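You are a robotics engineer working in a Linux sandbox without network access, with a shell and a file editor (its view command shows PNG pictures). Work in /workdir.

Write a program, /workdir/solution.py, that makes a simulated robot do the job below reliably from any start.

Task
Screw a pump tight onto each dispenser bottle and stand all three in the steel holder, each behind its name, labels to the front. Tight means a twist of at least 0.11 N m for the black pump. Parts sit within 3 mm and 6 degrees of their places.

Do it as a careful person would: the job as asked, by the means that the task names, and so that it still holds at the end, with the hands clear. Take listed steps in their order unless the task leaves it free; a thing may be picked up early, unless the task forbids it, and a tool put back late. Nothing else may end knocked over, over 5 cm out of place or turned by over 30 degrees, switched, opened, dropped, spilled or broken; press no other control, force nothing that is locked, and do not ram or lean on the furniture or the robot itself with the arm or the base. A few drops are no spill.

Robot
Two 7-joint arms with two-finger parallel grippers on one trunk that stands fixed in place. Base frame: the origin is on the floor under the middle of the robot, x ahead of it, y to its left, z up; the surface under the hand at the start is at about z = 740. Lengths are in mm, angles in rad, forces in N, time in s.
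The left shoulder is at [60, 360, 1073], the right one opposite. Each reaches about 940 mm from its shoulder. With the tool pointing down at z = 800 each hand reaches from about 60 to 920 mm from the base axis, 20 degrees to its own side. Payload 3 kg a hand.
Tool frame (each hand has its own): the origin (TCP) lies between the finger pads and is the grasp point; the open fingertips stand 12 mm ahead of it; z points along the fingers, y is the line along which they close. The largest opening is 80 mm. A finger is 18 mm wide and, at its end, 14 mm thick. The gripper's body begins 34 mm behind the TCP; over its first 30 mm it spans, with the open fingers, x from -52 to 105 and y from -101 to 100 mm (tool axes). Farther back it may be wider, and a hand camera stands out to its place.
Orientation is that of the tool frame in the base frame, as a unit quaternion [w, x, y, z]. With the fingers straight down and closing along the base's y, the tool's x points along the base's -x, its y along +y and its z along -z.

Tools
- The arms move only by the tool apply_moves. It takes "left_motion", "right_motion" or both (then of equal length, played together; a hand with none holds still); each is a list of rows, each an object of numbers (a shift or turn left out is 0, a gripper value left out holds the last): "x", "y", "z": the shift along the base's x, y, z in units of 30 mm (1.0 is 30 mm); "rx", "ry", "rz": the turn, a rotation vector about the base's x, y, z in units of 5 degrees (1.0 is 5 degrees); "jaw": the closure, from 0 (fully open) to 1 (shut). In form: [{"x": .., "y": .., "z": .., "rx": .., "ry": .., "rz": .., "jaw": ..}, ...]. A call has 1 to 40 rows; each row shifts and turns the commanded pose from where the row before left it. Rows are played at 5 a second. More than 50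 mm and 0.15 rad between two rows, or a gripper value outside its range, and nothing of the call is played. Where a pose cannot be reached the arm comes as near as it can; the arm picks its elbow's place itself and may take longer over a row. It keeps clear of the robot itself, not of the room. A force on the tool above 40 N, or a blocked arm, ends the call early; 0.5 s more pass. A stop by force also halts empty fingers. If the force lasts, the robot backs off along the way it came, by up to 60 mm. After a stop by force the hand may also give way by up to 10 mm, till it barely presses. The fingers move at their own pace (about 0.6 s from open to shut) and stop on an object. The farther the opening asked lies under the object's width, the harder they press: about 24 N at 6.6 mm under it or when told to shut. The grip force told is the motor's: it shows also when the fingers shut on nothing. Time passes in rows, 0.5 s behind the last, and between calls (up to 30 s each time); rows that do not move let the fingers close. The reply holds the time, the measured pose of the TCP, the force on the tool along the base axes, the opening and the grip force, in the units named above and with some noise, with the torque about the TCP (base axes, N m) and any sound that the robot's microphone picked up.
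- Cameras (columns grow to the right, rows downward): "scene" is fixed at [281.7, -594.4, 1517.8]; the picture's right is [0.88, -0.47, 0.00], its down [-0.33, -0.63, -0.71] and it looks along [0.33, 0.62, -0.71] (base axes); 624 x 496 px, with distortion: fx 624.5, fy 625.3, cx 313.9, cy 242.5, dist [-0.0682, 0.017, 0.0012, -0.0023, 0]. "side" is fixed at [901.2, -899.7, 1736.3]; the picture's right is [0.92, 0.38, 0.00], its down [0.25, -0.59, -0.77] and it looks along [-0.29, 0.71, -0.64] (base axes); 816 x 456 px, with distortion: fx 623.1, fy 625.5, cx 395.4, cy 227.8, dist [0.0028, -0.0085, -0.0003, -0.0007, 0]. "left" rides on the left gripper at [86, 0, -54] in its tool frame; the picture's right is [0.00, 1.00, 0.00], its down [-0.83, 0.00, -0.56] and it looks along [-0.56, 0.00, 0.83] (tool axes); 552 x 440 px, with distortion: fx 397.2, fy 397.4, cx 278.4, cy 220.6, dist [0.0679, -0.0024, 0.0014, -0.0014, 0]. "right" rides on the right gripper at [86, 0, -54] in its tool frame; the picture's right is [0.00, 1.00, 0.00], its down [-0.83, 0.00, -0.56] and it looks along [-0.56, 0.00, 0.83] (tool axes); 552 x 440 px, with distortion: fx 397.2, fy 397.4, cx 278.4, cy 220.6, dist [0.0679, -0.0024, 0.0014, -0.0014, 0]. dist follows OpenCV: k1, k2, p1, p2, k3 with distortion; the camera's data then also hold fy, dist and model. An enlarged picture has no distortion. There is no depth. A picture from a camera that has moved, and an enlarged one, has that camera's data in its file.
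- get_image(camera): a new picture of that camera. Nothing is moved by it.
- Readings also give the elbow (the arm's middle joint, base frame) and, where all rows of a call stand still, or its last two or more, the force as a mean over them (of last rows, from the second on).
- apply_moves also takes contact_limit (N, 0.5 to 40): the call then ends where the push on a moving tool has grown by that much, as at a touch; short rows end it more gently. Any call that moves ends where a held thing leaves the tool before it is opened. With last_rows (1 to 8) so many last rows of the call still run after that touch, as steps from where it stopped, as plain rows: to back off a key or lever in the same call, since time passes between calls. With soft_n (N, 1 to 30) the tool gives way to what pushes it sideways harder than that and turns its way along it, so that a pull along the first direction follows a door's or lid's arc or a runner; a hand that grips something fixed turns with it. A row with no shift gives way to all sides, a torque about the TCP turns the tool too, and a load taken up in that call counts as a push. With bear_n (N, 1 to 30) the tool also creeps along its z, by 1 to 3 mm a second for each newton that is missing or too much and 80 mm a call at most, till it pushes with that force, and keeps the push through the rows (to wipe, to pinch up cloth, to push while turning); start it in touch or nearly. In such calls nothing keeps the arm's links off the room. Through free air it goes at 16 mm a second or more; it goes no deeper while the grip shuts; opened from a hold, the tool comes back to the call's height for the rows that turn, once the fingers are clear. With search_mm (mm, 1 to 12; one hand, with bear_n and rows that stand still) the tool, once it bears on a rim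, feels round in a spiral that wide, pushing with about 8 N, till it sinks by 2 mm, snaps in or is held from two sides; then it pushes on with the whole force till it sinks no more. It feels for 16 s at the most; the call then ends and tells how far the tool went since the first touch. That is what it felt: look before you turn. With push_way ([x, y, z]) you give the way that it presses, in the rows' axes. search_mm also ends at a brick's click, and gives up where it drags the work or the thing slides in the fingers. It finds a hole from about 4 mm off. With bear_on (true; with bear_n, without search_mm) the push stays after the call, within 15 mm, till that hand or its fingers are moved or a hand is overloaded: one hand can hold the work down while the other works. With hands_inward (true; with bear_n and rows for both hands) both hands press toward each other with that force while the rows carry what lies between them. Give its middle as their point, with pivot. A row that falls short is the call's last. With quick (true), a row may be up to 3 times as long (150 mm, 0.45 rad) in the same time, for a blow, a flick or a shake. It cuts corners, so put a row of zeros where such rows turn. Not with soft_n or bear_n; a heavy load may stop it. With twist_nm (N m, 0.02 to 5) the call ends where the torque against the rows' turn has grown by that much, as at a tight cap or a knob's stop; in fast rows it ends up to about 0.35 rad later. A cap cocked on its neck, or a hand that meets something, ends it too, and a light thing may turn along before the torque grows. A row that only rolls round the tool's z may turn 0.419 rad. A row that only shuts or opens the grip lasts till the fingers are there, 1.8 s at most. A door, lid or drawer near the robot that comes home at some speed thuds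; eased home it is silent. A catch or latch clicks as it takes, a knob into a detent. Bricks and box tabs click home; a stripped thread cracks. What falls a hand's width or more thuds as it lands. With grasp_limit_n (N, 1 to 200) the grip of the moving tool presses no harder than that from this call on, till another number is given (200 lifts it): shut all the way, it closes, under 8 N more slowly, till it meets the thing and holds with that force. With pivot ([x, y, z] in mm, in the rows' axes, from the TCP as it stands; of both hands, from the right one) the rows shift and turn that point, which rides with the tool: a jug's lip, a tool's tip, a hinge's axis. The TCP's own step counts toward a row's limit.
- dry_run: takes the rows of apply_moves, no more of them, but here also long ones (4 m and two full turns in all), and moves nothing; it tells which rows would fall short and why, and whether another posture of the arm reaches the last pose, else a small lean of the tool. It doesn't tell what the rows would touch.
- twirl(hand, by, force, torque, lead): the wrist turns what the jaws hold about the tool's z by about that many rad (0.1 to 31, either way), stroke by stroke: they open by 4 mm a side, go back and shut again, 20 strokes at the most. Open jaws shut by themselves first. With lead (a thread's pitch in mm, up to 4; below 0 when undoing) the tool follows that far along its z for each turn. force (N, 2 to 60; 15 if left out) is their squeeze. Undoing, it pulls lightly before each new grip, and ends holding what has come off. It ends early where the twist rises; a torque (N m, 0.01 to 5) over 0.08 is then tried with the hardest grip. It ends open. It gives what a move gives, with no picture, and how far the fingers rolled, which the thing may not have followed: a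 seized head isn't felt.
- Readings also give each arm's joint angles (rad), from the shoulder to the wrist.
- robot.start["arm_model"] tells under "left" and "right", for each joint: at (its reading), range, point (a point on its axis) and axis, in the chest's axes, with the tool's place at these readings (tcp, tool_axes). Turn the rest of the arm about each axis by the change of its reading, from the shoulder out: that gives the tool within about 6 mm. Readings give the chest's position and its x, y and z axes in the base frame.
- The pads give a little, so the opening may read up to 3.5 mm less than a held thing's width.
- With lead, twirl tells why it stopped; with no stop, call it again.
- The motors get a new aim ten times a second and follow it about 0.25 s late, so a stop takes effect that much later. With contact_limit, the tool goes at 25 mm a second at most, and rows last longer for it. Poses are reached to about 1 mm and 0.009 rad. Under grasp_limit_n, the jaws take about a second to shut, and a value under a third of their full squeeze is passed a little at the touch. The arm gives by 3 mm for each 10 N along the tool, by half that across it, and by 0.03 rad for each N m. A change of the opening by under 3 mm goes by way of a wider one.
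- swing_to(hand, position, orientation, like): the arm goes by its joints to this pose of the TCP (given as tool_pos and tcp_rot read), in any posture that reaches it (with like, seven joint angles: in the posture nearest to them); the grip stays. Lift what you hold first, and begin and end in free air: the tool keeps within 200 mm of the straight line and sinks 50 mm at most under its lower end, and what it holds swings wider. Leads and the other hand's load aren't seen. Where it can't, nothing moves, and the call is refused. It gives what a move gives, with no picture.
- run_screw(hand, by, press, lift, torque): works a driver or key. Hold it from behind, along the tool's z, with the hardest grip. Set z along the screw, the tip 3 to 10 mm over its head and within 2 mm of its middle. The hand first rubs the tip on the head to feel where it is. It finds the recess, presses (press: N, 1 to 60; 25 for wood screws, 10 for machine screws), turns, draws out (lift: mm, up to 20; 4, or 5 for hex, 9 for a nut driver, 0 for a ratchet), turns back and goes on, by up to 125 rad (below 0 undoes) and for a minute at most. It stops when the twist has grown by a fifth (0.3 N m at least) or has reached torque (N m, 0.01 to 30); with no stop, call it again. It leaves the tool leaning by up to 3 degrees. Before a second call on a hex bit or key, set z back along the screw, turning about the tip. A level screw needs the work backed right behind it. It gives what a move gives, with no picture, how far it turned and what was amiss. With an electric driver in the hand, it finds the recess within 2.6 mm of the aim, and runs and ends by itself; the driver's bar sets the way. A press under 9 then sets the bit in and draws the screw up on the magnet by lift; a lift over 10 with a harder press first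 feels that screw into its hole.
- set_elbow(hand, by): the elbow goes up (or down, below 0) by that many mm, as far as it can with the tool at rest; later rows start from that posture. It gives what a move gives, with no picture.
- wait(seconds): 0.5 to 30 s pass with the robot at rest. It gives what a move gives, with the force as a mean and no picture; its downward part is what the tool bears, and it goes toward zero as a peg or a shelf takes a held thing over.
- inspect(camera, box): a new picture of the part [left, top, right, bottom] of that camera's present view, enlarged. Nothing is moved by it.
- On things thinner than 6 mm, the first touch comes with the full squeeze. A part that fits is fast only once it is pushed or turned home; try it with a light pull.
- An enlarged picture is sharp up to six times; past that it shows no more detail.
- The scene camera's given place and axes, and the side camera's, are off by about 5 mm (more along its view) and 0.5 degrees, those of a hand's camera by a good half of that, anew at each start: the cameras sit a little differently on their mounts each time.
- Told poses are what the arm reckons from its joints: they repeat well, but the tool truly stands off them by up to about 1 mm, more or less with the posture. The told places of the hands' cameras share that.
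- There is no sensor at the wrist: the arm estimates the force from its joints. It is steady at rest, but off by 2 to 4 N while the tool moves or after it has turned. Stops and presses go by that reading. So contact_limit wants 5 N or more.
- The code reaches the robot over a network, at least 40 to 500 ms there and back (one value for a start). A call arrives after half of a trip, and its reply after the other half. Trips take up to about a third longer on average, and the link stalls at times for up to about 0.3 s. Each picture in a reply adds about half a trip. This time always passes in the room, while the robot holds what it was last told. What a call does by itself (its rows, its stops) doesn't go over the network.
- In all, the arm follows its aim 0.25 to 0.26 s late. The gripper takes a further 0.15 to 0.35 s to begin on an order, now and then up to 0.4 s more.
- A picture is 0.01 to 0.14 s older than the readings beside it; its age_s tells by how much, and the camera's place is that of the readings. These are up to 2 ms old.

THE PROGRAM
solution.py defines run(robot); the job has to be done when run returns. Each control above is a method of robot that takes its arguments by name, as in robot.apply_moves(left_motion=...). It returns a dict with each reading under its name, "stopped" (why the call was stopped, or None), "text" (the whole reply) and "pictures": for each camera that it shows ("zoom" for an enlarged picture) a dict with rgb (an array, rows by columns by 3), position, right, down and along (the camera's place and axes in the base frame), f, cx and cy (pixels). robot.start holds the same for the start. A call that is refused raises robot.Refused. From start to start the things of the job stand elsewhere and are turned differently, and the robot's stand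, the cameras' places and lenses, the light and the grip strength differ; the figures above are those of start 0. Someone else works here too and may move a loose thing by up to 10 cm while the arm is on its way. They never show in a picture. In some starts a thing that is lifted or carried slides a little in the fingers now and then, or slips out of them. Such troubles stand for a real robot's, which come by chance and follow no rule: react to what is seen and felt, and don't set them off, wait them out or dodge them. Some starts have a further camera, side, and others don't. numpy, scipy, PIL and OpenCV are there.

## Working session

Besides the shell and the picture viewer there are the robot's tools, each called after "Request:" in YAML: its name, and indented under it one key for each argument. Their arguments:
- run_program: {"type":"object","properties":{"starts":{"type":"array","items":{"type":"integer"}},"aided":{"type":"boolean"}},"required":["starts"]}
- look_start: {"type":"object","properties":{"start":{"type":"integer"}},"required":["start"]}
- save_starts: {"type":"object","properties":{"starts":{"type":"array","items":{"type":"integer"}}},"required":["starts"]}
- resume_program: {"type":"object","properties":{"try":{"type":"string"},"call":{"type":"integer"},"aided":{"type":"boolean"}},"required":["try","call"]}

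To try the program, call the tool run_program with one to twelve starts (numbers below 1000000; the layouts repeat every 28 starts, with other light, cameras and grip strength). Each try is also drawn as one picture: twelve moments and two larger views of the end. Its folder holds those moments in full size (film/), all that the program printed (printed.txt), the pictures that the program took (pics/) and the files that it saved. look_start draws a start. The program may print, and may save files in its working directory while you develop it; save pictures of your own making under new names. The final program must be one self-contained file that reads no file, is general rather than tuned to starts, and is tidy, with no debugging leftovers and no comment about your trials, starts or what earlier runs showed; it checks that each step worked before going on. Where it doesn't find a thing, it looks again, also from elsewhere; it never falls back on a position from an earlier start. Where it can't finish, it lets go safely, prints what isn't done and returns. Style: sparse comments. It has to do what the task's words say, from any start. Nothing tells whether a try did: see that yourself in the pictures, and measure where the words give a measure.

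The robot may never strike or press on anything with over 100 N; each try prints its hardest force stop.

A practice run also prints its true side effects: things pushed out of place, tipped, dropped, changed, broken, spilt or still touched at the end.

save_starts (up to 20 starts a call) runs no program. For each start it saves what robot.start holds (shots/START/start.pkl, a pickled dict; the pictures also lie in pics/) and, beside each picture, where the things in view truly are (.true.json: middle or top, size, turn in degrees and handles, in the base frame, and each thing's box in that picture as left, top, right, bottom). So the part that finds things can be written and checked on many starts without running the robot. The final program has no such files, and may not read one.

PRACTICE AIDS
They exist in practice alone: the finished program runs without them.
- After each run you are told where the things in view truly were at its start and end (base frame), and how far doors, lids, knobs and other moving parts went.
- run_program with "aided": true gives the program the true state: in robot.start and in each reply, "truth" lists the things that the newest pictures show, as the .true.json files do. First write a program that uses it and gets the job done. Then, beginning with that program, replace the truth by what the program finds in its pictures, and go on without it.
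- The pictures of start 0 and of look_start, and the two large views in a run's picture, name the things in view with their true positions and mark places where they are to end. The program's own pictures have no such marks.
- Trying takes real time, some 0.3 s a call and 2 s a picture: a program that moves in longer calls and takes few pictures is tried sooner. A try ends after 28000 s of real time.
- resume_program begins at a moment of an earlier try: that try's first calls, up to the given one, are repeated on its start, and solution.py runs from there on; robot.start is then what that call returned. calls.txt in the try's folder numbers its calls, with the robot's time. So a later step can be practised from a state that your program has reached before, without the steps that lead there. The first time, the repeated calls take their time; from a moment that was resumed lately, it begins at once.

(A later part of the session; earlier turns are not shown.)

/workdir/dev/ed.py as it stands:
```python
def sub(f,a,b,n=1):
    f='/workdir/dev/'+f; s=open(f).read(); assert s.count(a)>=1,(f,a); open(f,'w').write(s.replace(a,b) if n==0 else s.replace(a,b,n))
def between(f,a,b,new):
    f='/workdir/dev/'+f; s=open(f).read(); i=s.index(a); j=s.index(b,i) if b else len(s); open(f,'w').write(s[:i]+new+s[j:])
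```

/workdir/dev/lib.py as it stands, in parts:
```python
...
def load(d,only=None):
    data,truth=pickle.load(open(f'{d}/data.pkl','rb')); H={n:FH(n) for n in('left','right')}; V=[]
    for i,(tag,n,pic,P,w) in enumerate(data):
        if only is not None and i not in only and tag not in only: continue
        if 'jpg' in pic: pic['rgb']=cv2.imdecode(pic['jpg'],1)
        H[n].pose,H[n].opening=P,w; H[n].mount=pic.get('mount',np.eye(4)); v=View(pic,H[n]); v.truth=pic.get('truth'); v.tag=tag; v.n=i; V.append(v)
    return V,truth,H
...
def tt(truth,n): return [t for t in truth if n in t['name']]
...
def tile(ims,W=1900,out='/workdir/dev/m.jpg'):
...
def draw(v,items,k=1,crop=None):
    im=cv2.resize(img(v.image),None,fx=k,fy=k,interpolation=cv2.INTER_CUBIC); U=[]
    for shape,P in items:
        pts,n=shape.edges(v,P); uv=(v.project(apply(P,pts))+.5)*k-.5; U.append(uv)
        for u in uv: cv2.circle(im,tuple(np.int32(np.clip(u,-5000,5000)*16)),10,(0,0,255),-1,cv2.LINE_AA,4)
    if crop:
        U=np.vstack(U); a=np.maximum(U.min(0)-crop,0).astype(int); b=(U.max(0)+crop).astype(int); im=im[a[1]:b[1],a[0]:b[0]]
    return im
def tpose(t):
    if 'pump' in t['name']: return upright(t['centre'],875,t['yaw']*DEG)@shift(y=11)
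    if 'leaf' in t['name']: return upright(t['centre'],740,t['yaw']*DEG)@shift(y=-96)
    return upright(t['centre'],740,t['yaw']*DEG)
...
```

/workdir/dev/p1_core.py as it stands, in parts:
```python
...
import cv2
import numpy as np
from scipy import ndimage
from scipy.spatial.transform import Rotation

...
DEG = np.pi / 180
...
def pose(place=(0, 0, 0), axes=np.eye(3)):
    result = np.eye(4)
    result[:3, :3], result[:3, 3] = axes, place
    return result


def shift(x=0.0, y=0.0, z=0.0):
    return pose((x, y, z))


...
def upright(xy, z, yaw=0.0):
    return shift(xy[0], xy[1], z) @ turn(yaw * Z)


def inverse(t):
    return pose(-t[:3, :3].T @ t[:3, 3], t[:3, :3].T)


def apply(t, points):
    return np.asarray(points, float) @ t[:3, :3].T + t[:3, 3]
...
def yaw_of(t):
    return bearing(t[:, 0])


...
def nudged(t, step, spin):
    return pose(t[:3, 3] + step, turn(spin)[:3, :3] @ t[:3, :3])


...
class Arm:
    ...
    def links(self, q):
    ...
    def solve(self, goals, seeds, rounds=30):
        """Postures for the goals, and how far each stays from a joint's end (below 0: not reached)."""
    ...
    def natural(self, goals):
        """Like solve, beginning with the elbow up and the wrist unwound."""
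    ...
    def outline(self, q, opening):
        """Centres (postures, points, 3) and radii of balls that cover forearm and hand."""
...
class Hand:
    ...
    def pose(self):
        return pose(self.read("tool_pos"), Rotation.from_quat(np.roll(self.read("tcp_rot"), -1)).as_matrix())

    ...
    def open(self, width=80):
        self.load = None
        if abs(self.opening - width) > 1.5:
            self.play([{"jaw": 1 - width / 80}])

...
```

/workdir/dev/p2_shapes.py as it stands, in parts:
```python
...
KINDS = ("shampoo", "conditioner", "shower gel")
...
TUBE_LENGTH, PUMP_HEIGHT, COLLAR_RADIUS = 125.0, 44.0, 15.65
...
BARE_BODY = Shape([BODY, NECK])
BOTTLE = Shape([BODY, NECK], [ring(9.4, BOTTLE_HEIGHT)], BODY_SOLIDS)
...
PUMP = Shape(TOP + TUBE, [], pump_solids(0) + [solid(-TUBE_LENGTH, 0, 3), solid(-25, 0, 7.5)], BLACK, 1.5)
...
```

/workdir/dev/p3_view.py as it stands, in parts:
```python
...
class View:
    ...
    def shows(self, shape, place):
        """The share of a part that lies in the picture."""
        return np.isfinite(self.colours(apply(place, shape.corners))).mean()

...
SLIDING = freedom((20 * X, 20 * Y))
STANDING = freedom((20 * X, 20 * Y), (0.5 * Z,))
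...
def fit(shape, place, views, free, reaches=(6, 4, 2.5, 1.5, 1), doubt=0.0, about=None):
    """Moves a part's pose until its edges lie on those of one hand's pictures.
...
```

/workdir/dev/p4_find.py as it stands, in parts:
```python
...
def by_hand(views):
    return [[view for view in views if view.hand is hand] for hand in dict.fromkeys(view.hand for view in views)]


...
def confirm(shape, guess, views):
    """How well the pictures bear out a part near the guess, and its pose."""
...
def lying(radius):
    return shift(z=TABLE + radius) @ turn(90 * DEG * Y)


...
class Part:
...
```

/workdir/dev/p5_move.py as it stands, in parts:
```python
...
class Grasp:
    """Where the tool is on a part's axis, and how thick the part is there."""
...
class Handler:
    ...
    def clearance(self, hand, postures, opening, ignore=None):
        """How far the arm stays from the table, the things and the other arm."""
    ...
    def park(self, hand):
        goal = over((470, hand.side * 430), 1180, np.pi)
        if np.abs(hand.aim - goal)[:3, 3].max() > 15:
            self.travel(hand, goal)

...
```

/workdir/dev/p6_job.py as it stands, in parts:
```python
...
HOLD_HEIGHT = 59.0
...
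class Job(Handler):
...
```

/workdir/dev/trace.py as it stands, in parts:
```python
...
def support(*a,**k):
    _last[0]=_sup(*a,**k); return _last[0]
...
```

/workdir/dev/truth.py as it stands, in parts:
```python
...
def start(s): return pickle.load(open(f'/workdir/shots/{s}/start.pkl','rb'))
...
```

```bash
cd /workdir; for s in 0 1 3 5 13; do echo == $s; grep -v '^  ' runs/023_start$s/log.txt | cut -c1-130; done
```

```text
== 0
top w51.6 g24 -1,0,-45 y-35 t0 | w52.5 g0 -3,-2,-65 y-36 t3 | ow 4 (left hand): the held thing left th
high w22.8 g24 4,-2,-76 y-38 t1 | w22.8 g24 5,-1,-76 y-38 t1 | w22.8 g24 4,-0,-76 y-38 t0 |
neck w23.4 g25 -0,0,-73 y-38 t0 | w23.4 g24 0,-0,-73 y-38 t0 | w22.8 g24 3,0,-74 y-28 t3 |
top w51.6 g24 0,0,-44 y-28 t0 | w51.6 g24 -0,-0,-44 y-28 t0 | w51.6 g24 0,1,-44 y-28 t0 |
high w23.1 g24 0,-1,-77 y-28 t0 | w23.1 g24 0,-1,-76 y-28 t0 | w22.8 g24 0,0,-76 y-35 t0 |
neck w23.4 g24 0,-0,-72 y-35 t0 | w0.0 g18 1,-0,-92 y-34 t0 | ow 3 (left hand): the held thing left th
top w51.9 g24 -1,-0,-45 y-34 t0 | w51.9 g24 -1,-0,-44 y-33 t0 | w51.9 g24 0,-1,-45 y-34 t0 |
high w22.8 g24 -0,-0,-76 y-34 t0 | w22.8 g25 -1,-0,-76 y-34 t0 | w22.8 g24 -1,-0,-77 y-33 t0 |
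neck w23.4 g24 -1,-0,-72 y-33 t0 | w23.4 g24 0,-1,-72 y-33 t0 | w22.8 g24 -1,-5,-73 y-22 t3 |
== 1
neck w23.0 g34 -0,-0,-73 y4 t0 | w23.0 g33 1,0,-73 y4 t0 | w23.0 g33 -0,-0,-73 y4 t0 |
top w51.8 g33 0,-0,-45 y4 t0 | w41.9 g1 -0,0,-66 y4 t0 | w23.5 g33 -2,-1,-71 y5 t1 |
high w23.0 g33 1,1,-77 y5 t0 | w0.0 g26 1,0,-97 y4 t0 | ow 2 (left hand): the held thing left th
neck w23.2 g34 -0,-0,-73 y4 t0 | w23.2 g33 -0,-0,-74 y4 t0 | w22.8 g33 3,1,-74 y12 t3 |
top w51.8 g33 -0,-0,-45 y13 t0 | w51.8 g33 -1,0,-45 y13 t0 | w51.8 g33 -0,0,-45 y13 t0 |
high w23.2 g33 0,-0,-77 y13 t0 | w23.2 g33 -0,-0,-77 y13 t0 | w22.3 g33 2,1,-83 y5 t2 |
neck w23.2 g33 -0,-1,-74 y5 t0 | w23.2 g33 -0,-0,-74 y5 t0 | w22.8 g33 -1,-1,-77 y16 t1 |
top w51.3 g33 -0,-1,-45 y16 t0 | w51.3 g33 -0,-1,-45 y16 t0 | w51.3 g32 -0,0,-47 y15 t1 |
high w23.0 g33 -1,-1,-77 y14 t0 | w23.0 g33 -0,-1,-77 y14 t0 | w22.8 g34 1,-1,-77 y9 t0 |
== 3
top w51.5 g23 1,-0,-45 y-14 t0 | w51.5 g23 1,-0,-45 y-14 t0 | w51.1 g23 1,-0,-47 y-19 t1 |
high w23.2 g23 0,-1,-77 y-19 t0 | w23.2 g24 -1,0,-77 y-19 t0 | w22.6 g23 -2,0,-78 y-10 t2 |
neck w23.2 g23 0,-1,-74 y-10 t0 | w23.2 g23 1,-1,-74 y-10 t0 | w23.2 g23 1,-0,-74 y-4 t0 |
top w51.8 g23 2,0,-45 y-4 t0 | w51.8 g23 2,-1,-46 y-4 t0 | w51.8 g23 2,-1,-45 y-4 t0 |
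high w22.9 g23 0,-0,-77 y-4 t0 | w22.9 g23 1,-1,-77 y-4 t0 | w22.6 g23 -2,-1,-77 y-6 t2 |
neck w23.2 g23 1,0,-73 y-7 t0 | w0.0 g17 -0,1,-92 y-5 t0 | ow 1 (left hand): the held thing left th
top w51.5 g23 -0,-0,-45 y-5 t0 | w51.5 g23 0,-1,-44 y-5 t0 | w51.5 g23 -1,-3,-47 y-5 t3 |
high w22.9 g23 0,-1,-77 y-5 t0 | w22.6 g23 1,-0,-76 y-5 t0 | w22.6 g24 1,-1,-76 y-4 t1 |
neck w23.2 g23 0,-0,-73 y-3 t0 | w23.2 g23 0,0,-72 y-3 t0 | w22.6 g23 2,1,-73 y8 t1 |
== 5
high w22.9 g34 0,0,-78 y74 t0 | w22.9 g34 0,-0,-77 y74 t0 | w22.9 g34 0,0,-77 y74 t0 |
neck w23.1 g34 -0,0,-73 y74 t0 | w23.1 g34 -1,0,-73 y74 t0 | w23.1 g34 0,1,-73 y74 t0 |
top w51.5 g34 -0,0,-46 y74 t0 | w51.5 g34 -0,0,-46 y74 t0 | w51.1 g33 0,-0,-46 y70 t0 |
high w22.8 g34 -0,0,-77 y71 t0 | w22.8 g34 -0,0,-78 y71 t0 | w22.6 g34 -0,0,-78 y73 t0 |
neck w23.3 g34 -0,0,-74 y73 t0 | w23.3 g34 0,0,-73 y73 t0 | w23.3 g34 -0,0,-73 y73 t0 |
top w51.6 g33 0,0,-45 y73 t0 | ow 2 (left hand): the held thing left th
high w23.4 g34 0,0,-78 y59 t0 | w23.4 g34 1,0,-78 y59 t0 | w23.4 g34 0,0,-77 y59 t0 |
neck w22.8 g34 0,0,-74 y59 t0 | w22.8 g33 0,1,-74 y59 t0 | w22.8 g34 2,3,-74 y57 t2 |
top w51.7 g34 0,-0,-45 y57 t0 | w23.3 g34 0,1,-70 y58 t0 | at 40 N (the readings are from after the
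== 13
high w23.3 g29 -0,0,-77 y141 t0 | w23.3 g29 -0,0,-77 y141 t0 | w23.3 g29 -1,0,-78 y141 t0 |
neck w22.8 g29 -0,0,-73 y141 t0 | w22.8 g28 0,-0,-73 y141 t0 | w22.8 g29 0,0,-73 y141 t0 |
top w51.5 g29 -0,0,-45 y141 t0 | w51.5 g29 -0,-0,-44 y141 t0 | w51.5 g29 0,0,-46 y141 t0 |
high w23.1 g29 -0,1,-77 y141 t0 | w23.1 g29 -1,0,-77 y141 t0 | w23.1 g29 -0,0,-77 y140 t1 |
neck w22.9 g29 1,0,-72 y141 t0 | w22.9 g28 1,0,-73 y141 t0 | w22.8 g29 1,0,-73 y143 t1 |
top w51.5 g30 1,1,-44 y143 t0 | w51.5 g29 0,1,-44 y143 t0 | w51.4 g29 -0,0,-45 y144 t1 |
high w23.1 g28 -0,1,-76 y144 t0 | w23.1 g29 -0,0,-76 y144 t0 | w22.8 g29 0,0,-77 y136 t0 |
neck w23.4 g29 -0,0,-73 y136 t0 | w23.3 g29 0,0,-73 y136 t0 | w22.8 g29 -1,-3,-74 y146 t3 |
top w51.7 g29 -0,0,-44 y146 t0 | w51.7 g29 0,1,-44 y146 t0 | w51.7 g29 0,1,-44 y146 t0 |
```

```bash
cd /workdir && head -5 runs/021_start4/log.txt | cut -c1-330; for p in '4 #388' '4 #413' '4 #471' '6 #575' '1 #650'; do set -- $p; grep -B5 "!! $2" runs/021_start$1/log.txt | grep -v holds | sed -e 's/,740.0//g' -e 's/holder.*leaflet([^)]*)//' | cut -c1-230; done
```

```text
update=> v2-9 holder(624.4,91.4,740.0 67.9) rack(567.7,-246.3,740.0 77.9) leaflet(786.3,39.9,740.0 -91.3) shampoo(432.1,229.7,740.0 17.7) conditi(634.8,412.7,740.0 7.3) shower (531.3,389.0,740.0 38.9) pump(581.5,-181.7,875.0 -92.0) pump(567.7,-245.2,875.0 -117.1)['a pump'] 31s
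!! #21 v11 sup 0.34 the left hand can't reach there
Trying again: the left hand can't reach there.
let_go #21 v11
update=> v11-18 holder(624.5,91.5,740.0 67.8) rack(567.6,-246.4,740.0 77.9) leaflet(786.3,39.9,740.0 -91.3) shampoo(432.0,229.6,740.0 18.8) conditi(634.9,412.8,740.0 25.2) shower (531.3,389.1,740.0 52.5) pump(582.2,-182.0,875.0 -92.3) pump(567.8,-245.6,875.0 -117.0) pump(579.3,-383.6,755.5 72.3 t89.2) 10s
update=> v100-107  shampoo(406.4,46.0 77.7) conditi(635.9,416.7 -16.7) shower (532.4,393.2 69.7) pump(581.0,-182.4,875.0 -92.5) pump(566.9,-246.1,875.0 -118.1) pump(578.9,-383.6,756.5 75.2 t88.3) 
bring_to_work #385 v108 shampoo(406.4,46.0 77.7)
 plan=> [R,G(z150 yaw90 lean0),(406.7,51.1 60.0)] 7s
!! #388 v109 sup 0.26 the shampoo is not where it was
update=> v109-116  shampoo(410.7,37.5 87.3) conditi(636.1,416.8 -9.2) shower (532.4,393.1 84.2) pump(581.1,-182.2,875.0 -92.4) pump(567.2,-245.9,875.0 -118.3) pump(579.2,-383.2,756.6 75.5 t88.3) 
bring_to_work #410 v117 shampoo(410.7,37.5 87.3)
 plan=> [R,G(z150 yaw90 lean0),(406.7,51.1 60.0)] 7s
!! #413 v118 sup 0.02 the shampoo is not where it was
!! #446 v128 sup 0.17 the shower gel does not sit right in the fingers
Trying again: the shower gel does not sit right in the fingers.
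let_go #446 v128
      #447 t=912.0 apply_moves stopped: stopped in row 1 (left hand): the held thing left the tool; the commanded pose is now the measured one ['stopped in row 1 (left hand): the held thing left the tool; the commanded pose is now
update=> v128-135  shampoo(407.0,50.7 -1.8) conditi(635.9,416.9 -23.6) pump(580.9,-182.5,875.0 -93.6) pump(567.1,-246.1,875.0 -118.3) pump(578.9,-383.3,757.3 74.7 t88.3)['the shower gel bottle'] 14s
!! #471 v137 sup 0.46 the left hand can't reach there
update=> v149-156  shampoo(517.7,160.0 -23.1) conditi(715.5,498.8 -61.1) shower (614.5,327.8 0.9) pump(488.1,13.0,875.0 -112.1) pump(416.5,-97.4,875.0 1.8) pump(453.1,-41.0,875.0 -135.2) 
bring_to_work #572 v157 shower (614.5,327.8 0.9)
 plan=> [L,G(z150 yaw30 lean0),(593.3,330.0 0.0)] 6s
!! #575 v158 sup 0.32 the shower gel is not where it was
update=> v171-178  shampoo(408.7,-5.4 4.1) conditi(576.7,417.6 -47.5) shower (488.6,5.2 92.3) pump(411.2,-173.7,875.0 -100.8) pump(415.0,-239.1,875.0 -81.7) pump(406.7,-109.9,875.0 4.4) 
bring_to_work #647 v179 shower (488.6,5.2 92.3)
 plan=> [L,G(z150 yaw120 lean0),(486.7,23.2 60.0)] 7s
!! #650 v180 sup 0.38 the shower gel is not where it was
```

```bash
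cd /workdir && grep look_round runs/021_start{4,6}/log.txt | cut -c1-200; cat > dev/g.py <<'EOF'
from lib import *
V,_,H=load('/workdir/runs/021_start4',set(range(109,118)))
P=upright((406,50),740)
ims=[]
for own in by_hand(V[:8]):
    print([round(v.shows(BOTTLE,P),2) for v in own],[round(support(BOTTLE,P,[v],1.6),2) for v in own]); s,p=confirm(BARE_BODY,P,own); print(s,p[:3,3])
    ims+=[draw(v,[(BOTTLE,P)],3,40) for v in own if v.shows(BOTTLE,P)>.25]
ims.append(draw(V[8],[(BOTTLE,P)]))
tile(ims,1500)
EOF
cd dev && python g.py
```

```text
runs/021_start4/log.txt: look_round=> v19 conditi(635.8,416.4,740.0 25.2) 0.93 TRUE[635, 416, 816] 119 t0 mount [2.3  0.32 0.44] 
runs/021_start4/log.txt: look_round=> v23 shampoo(433.3,233.2,740.0 18.8) 0.92 TRUE[432, 233, 816] -31 t0 mount [-1.53 -0.16 -6.22] 
runs/021_start6/log.txt: look_round=> v10 shampoo(556.9,342.6,740.0 22.7) 0.89 TRUE[557, 343, 816] 127 t0 mount [ 1.73 -2.47 -1.15] 
runs/021_start6/log.txt: look_round=> v14 pump(453.8,-41.8,875.0 -138.5) 0.87 TRUE[446, -33, 834] -139 t0 mount [-1.65  1.08 -4.03] 
[np.float64(0.52), np.float64(0.0), np.float64(0.0), np.float64(1.0)] [np.float64(0.78), np.float32(0.0), np.float32(0.0), np.float64(0.9)]
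0.7971689281111043 [406.56  50.37 740.  ]
[np.float64(0.09), np.float64(0.0), np.float64(0.0), np.float64(1.0)] [np.float32(0.04), np.float32(0.0), np.float32(0.0), np.float64(0.26)]
0.5006422339018828 [408.79  50.36 740.  ]
```

View /workdir/dev/m.jpg

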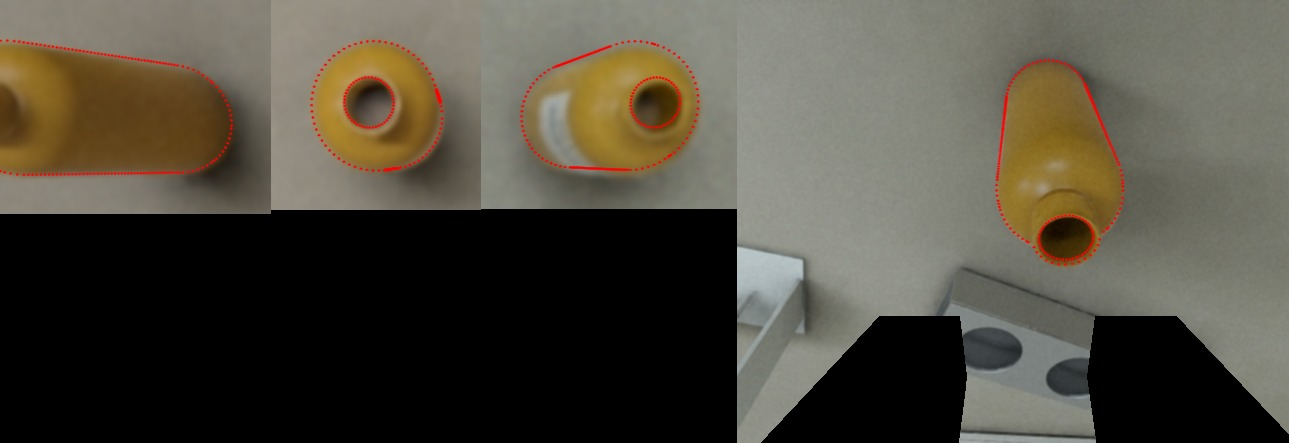

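```bash
cd /workdir && cat > dev/g.py <<'EOF'
from lib import *
V,_,H=load('/workdir/runs/021_start4',set(range(109,117)))
for own in by_hand(V):
  for shape in (BARE_BODY,BOTTLE):
    for free in (STANDING,SLIDING):
        P=upright((406.4,46),740,77.7*DEG)
        print([np.r_[(p:=fit(shape,P,own,free,(8,5,3,2)[:k]))[:2,3],yaw_of(p)/DEG] for k in (1,2,3,4)])
P=upright((406.4,46),740,77.7*DEG)
s,p=confirm(BARE_BODY,P,V); print(s,p[:3,3],yaw_of(p)/DEG); s,p=confirm(BOTTLE,p,V); print(s,p[:3,3],yaw_of(p)/DEG)
EOF
cd dev && python g.py
```

```text
[array([406.44,  50.48,  95.11]), array([406.77,  50.21,  83.03]), array([406.8 ,  50.34,  71.92]), array([407.15,  50.57,  90.58])]
[array([406.42,  50.31,  77.7 ]), array([406.72,  50.32,  77.7 ]), array([406.83,  50.29,  77.7 ]), array([406.99,  50.26,  77.7 ])]
[array([406.49,  50.43,  94.71]), array([406.79,  50.44,  91.68]), array([406.63,  50.26, 108.92]), array([406.99,  50.36, 115.72])]
[array([406.48,  50.3 ,  77.7 ]), array([406.72,  50.36,  77.7 ]), array([406.78,  50.31,  77.7 ]), array([406.92,  50.3 ,  77.7 ])]
[array([408.64,  50.32,  79.38]), array([408.69,  50.65,  77.48]), array([408.75,  50.47,  81.63]), array([408.78,  50.53,  73.08])]
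[array([408.64,  50.29,  77.7 ]), array([408.69,  50.66,  77.7 ]), array([408.76,  50.45,  77.7 ]), array([408.79,  50.37,  77.7 ])]
[array([408.72,  50.35,  79.8 ]), array([408.63,  50.75,  76.11]), array([408.67,  50.72,  82.52]), array([408.74,  50.73,  73.7 ])]
[array([408.72,  50.33,  77.7 ]), array([408.63,  50.73,  77.7 ]), array([408.69,  50.63,  77.7 ]), array([408.73,  50.47,  77.7 ])]
0.7506766222030831 [407.15  50.57 740.  ] 90.5833118915806
0.8062154993421674 [406.52  50.22 740.  ] 110.59377432272898
```

```bash
cd /workdir/dev && cat truth.py | head -20; python - <<'EOF'
from ed import *
sub('p1_core.py','''def inverse(t):
    return pose(-t[:3, :3].T @ t[:3, 3], t[:3, :3].T)


''','')
sub('p1_core.py','import numpy as np\n','import numpy as np\nfrom numpy.linalg import inv as inverse\n')
EOF
cat > fake.py <<'EOF'
from lib import *
import json
class Fake:
    class Refused(Exception): pass
    def __init__(s,n):
        s.start=pickle.load(open(f'/workdir/shots/{n}/start.pkl','rb')); s.n=0; s.width=30.5
    def attach(s,job):
        s.job=job; s.cmd={h.name:h.pose for h in job.hands}; s.q={h.name:h.joints for h in job.hands}
    def out(s,n,P):
        return {'stopped':None,f'{n}_tool_pos':P[:3,3],f'{n}_tcp_rot':np.roll(Rotation.from_matrix(P[:3,:3]).as_quat(),1),f'{n}_joint angles':s.q[n]}
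    def apply_moves(s,**k):
        s.n+=1; n='left' if 'left_motion' in k else 'right'; h=getattr(s.job,n); extra={}
        P=s.cmd[n]
        for r in k[n+'_motion']:
            v=np.array([r.get(a,0) for a in 'x y z rx ry rz'.split()],float)
            assert np.linalg.norm(v[:3])*30<=50 and np.linalg.norm(v[3:])*5*DEG<=.15
            if 'jaw' in r: extra[n+'_grip_width']=(s.width if abs(P[2,3]-799)>4 else 51.5) if r['jaw']==1 else 80*(1-r['jaw'])
            if not v.any(): continue
            P=s.cmd[n]=nudged(s.cmd[n],v[:3]*30,v[3:]*5*DEG)
            q,sl=h.arm.solve(P,s.q[n]); s.q[n]=q[0]
            if sl[0]<0: P=(h.arm.links(q)[-1]@h.arm.tool)[0]
        if np.abs(P-s.cmd[n]).max()>6: s.cmd[n]=P
        return {**s.out(n,P),**extra}
    def swing_to(s,hand,position,orientation,like):
        s.n+=1; P=s.cmd[hand]=pose(position,Rotation.from_quat(np.roll(orientation,-1)).as_matrix()); s.q[hand]=np.array(like); return s.out(hand,P)
def truth_of(n):
    T={}
    for f in glob.glob(f'/workdir/shots/{n}/pics/*.true.json'):
        d=json.load(open(f))
        for t in d if isinstance(d,list) else d['things']: T[t['name'],tuple(t['centre'])]=t
    return list(T.values())
def setup(n,names=KINDS):
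    r=Fake(n); job=Job(r); r.attach(job); S=job.scene; tr=truth_of(n)
    S.holder.place=tpose(tt(tr,'holder')[0]); S.rack.place=tpose(tt(tr,'rack')[0])
    for b in S.bottles: b.place=tpose(tt(tr,b.name)[0])
    for t in tt(tr,'pump'):
        if t['tilt']>45: P=upright(t['centre'],0,(t['yaw']-90)*DEG)@lying(COLLAR_RADIUS)@shift(y=11,z=40)
        else: P=tpose(t)
        S.pumps.append(Part(PUMP,'pump',P))
    L=tt(tr,'leaf'); xs=[p.place[0,3] for p in S.parts]
    S.leaflet.place=tpose(L[0]) if L else upright((max(xs)+130,60),740,-90*DEG)
    S.edge.place=upright((min(min(xs)-70,S.leaflet.place[0,3]-460),0),740,-90*DEG)
    S.names=list(names)
    return job
EOF
cat > g.py <<'EOF'
from fake import *
job=setup(1); S=job.scene
job.park(job.left); job.park(job.right)
S.holder.place=S.rack.place=None; S.pumps=[]; S.bottles=[]
for yaw in range(-150,11,20):
    g=Grasp(HOLD_HEIGHT,51.5,yaw,90); o=[]
    for xy in ((400,-100),(400,100),(400,250),(520,-100),(520,100),(520,250),(650,-100),(650,100),(650,250)):
        q,s=job.left.arm.natural(upright(xy,740)@g.tool); c,r=job.left.arm.outline(q,80)
        o.append(f'{s[0]:5.2f} {job.clearance(job.left,q,80)[0]:4.0f} {(c[0,:,2]-r).min()-740:3.0f}|')
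    print(f'{yaw:4}',*o)
print(job.left.arm.low,job.left.arm.high); print((c[0,:,2]-r)[:15]-740)
EOF
python g.py
```

```text
import json,glob,pickle
def truth(s):
    out={}
    for f in sorted(glob.glob(f'/workdir/shots/{s}/pics/*.true.json')):
        for t in json.load(open(f))['things']:
            out[(t['name'],tuple(t['centre']))]=t
    return sorted(out.values(),key=lambda t:t['name'])
def start(s): return pickle.load(open(f'/workdir/shots/{s}/start.pkl','rb'))
if __name__=='__main__':
    for s in range(28):
        d=start(s)
        print('==',s,list(d['pictures']),d['left_tool_pos'],d['right_tool_pos'],d['pictures']['scene']['position'],d['chest position'])
        print('   ',' | '.join(f"{t['name'][:9]} {[int(x) for x in t['centre']]} {int(t['yaw'])}" + (f" T{t['tilt']}" if t['tilt'] else '') for t in truth(s)))
    import collections
    print(collections.Counter((t['name'],tuple(t['size']),tuple(t['foot_top_z'])) for s in range(28) for t in truth(s)))
-150  0.42    0   7|  0.55    0   7|  0.57    0   7|  0.12    0   7|  0.33    0   7|  0.34    0   7| -1.00   -3  32| -1.00  -39  26| -1.00    2  10|
-130  0.55    0   7|  0.64    0   7|  0.64    0   7|  0.37    0   7|  0.47    0   7|  0.46    0   7| -1.00  -11  40|  0.13  -50   7|  0.09  -14   7|
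-110  0.64    0   7|  0.73    0   7|  0.72    0   7|  0.49    0   7|  0.58    0   7|  0.57    0   7|  0.26    0   7|  0.37    0   7|  0.35    0   7|
 -90  0.71    0   7|  0.57    0   7|  0.58    0   7|  0.58    0   7|  0.67    0   7|  0.67   -3   7|  0.40    0   7|  0.50    0   7|  0.49   -7   7|
 -70 -1.00  -66 -95|  0.40    0   7|  0.42    0   7| -1.00  -66 -68|  0.71    0   7|  0.71    0   7| -1.00   36 133|  0.58    0   7|  0.59  -13   7|
 -50 -1.00  -66 -77| -1.00  -66 -65|  0.27    0   7| -1.00  -66 -116| -1.00  -66 -96|  0.54    0   7| -1.00  -66 -71| -1.00  -66 -65|  0.66    0   7|
 -30  0.45    0   7| -1.00    0   7| -1.00  226  29| -1.00  -66 -70| -1.00    0 -85| -1.00  -66 -106| -1.00  -64 -50| -1.00  -66 -114| -1.00  -84 -74|
 -10  0.68    0   7|  0.36    0   7|  0.02    0   7|  0.61    0   7|  0.34    0   7| -1.00  -64 -45|  0.47    0   7| -1.00  -66 -68| -1.00  -53 -128|
  10  0.61    0   7|  0.52    0   7|  0.23    0   7|  0.54    0   7|  0.70    0   7|  0.44    0   7|  0.41    0   7|  0.62    0   7|  0.35    0   7|
[-2.86 -1.73 -2.86  0.1  -2.86 -0.58 -3.65] [2.86 1.73 2.86 3.04 2.86 3.12 2.08]
[430.13 368.22 303.84 252.92 202.8  154.38  94.31  88.9   48.95  14.    14.    12.    12.    31.    31.  ]
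```

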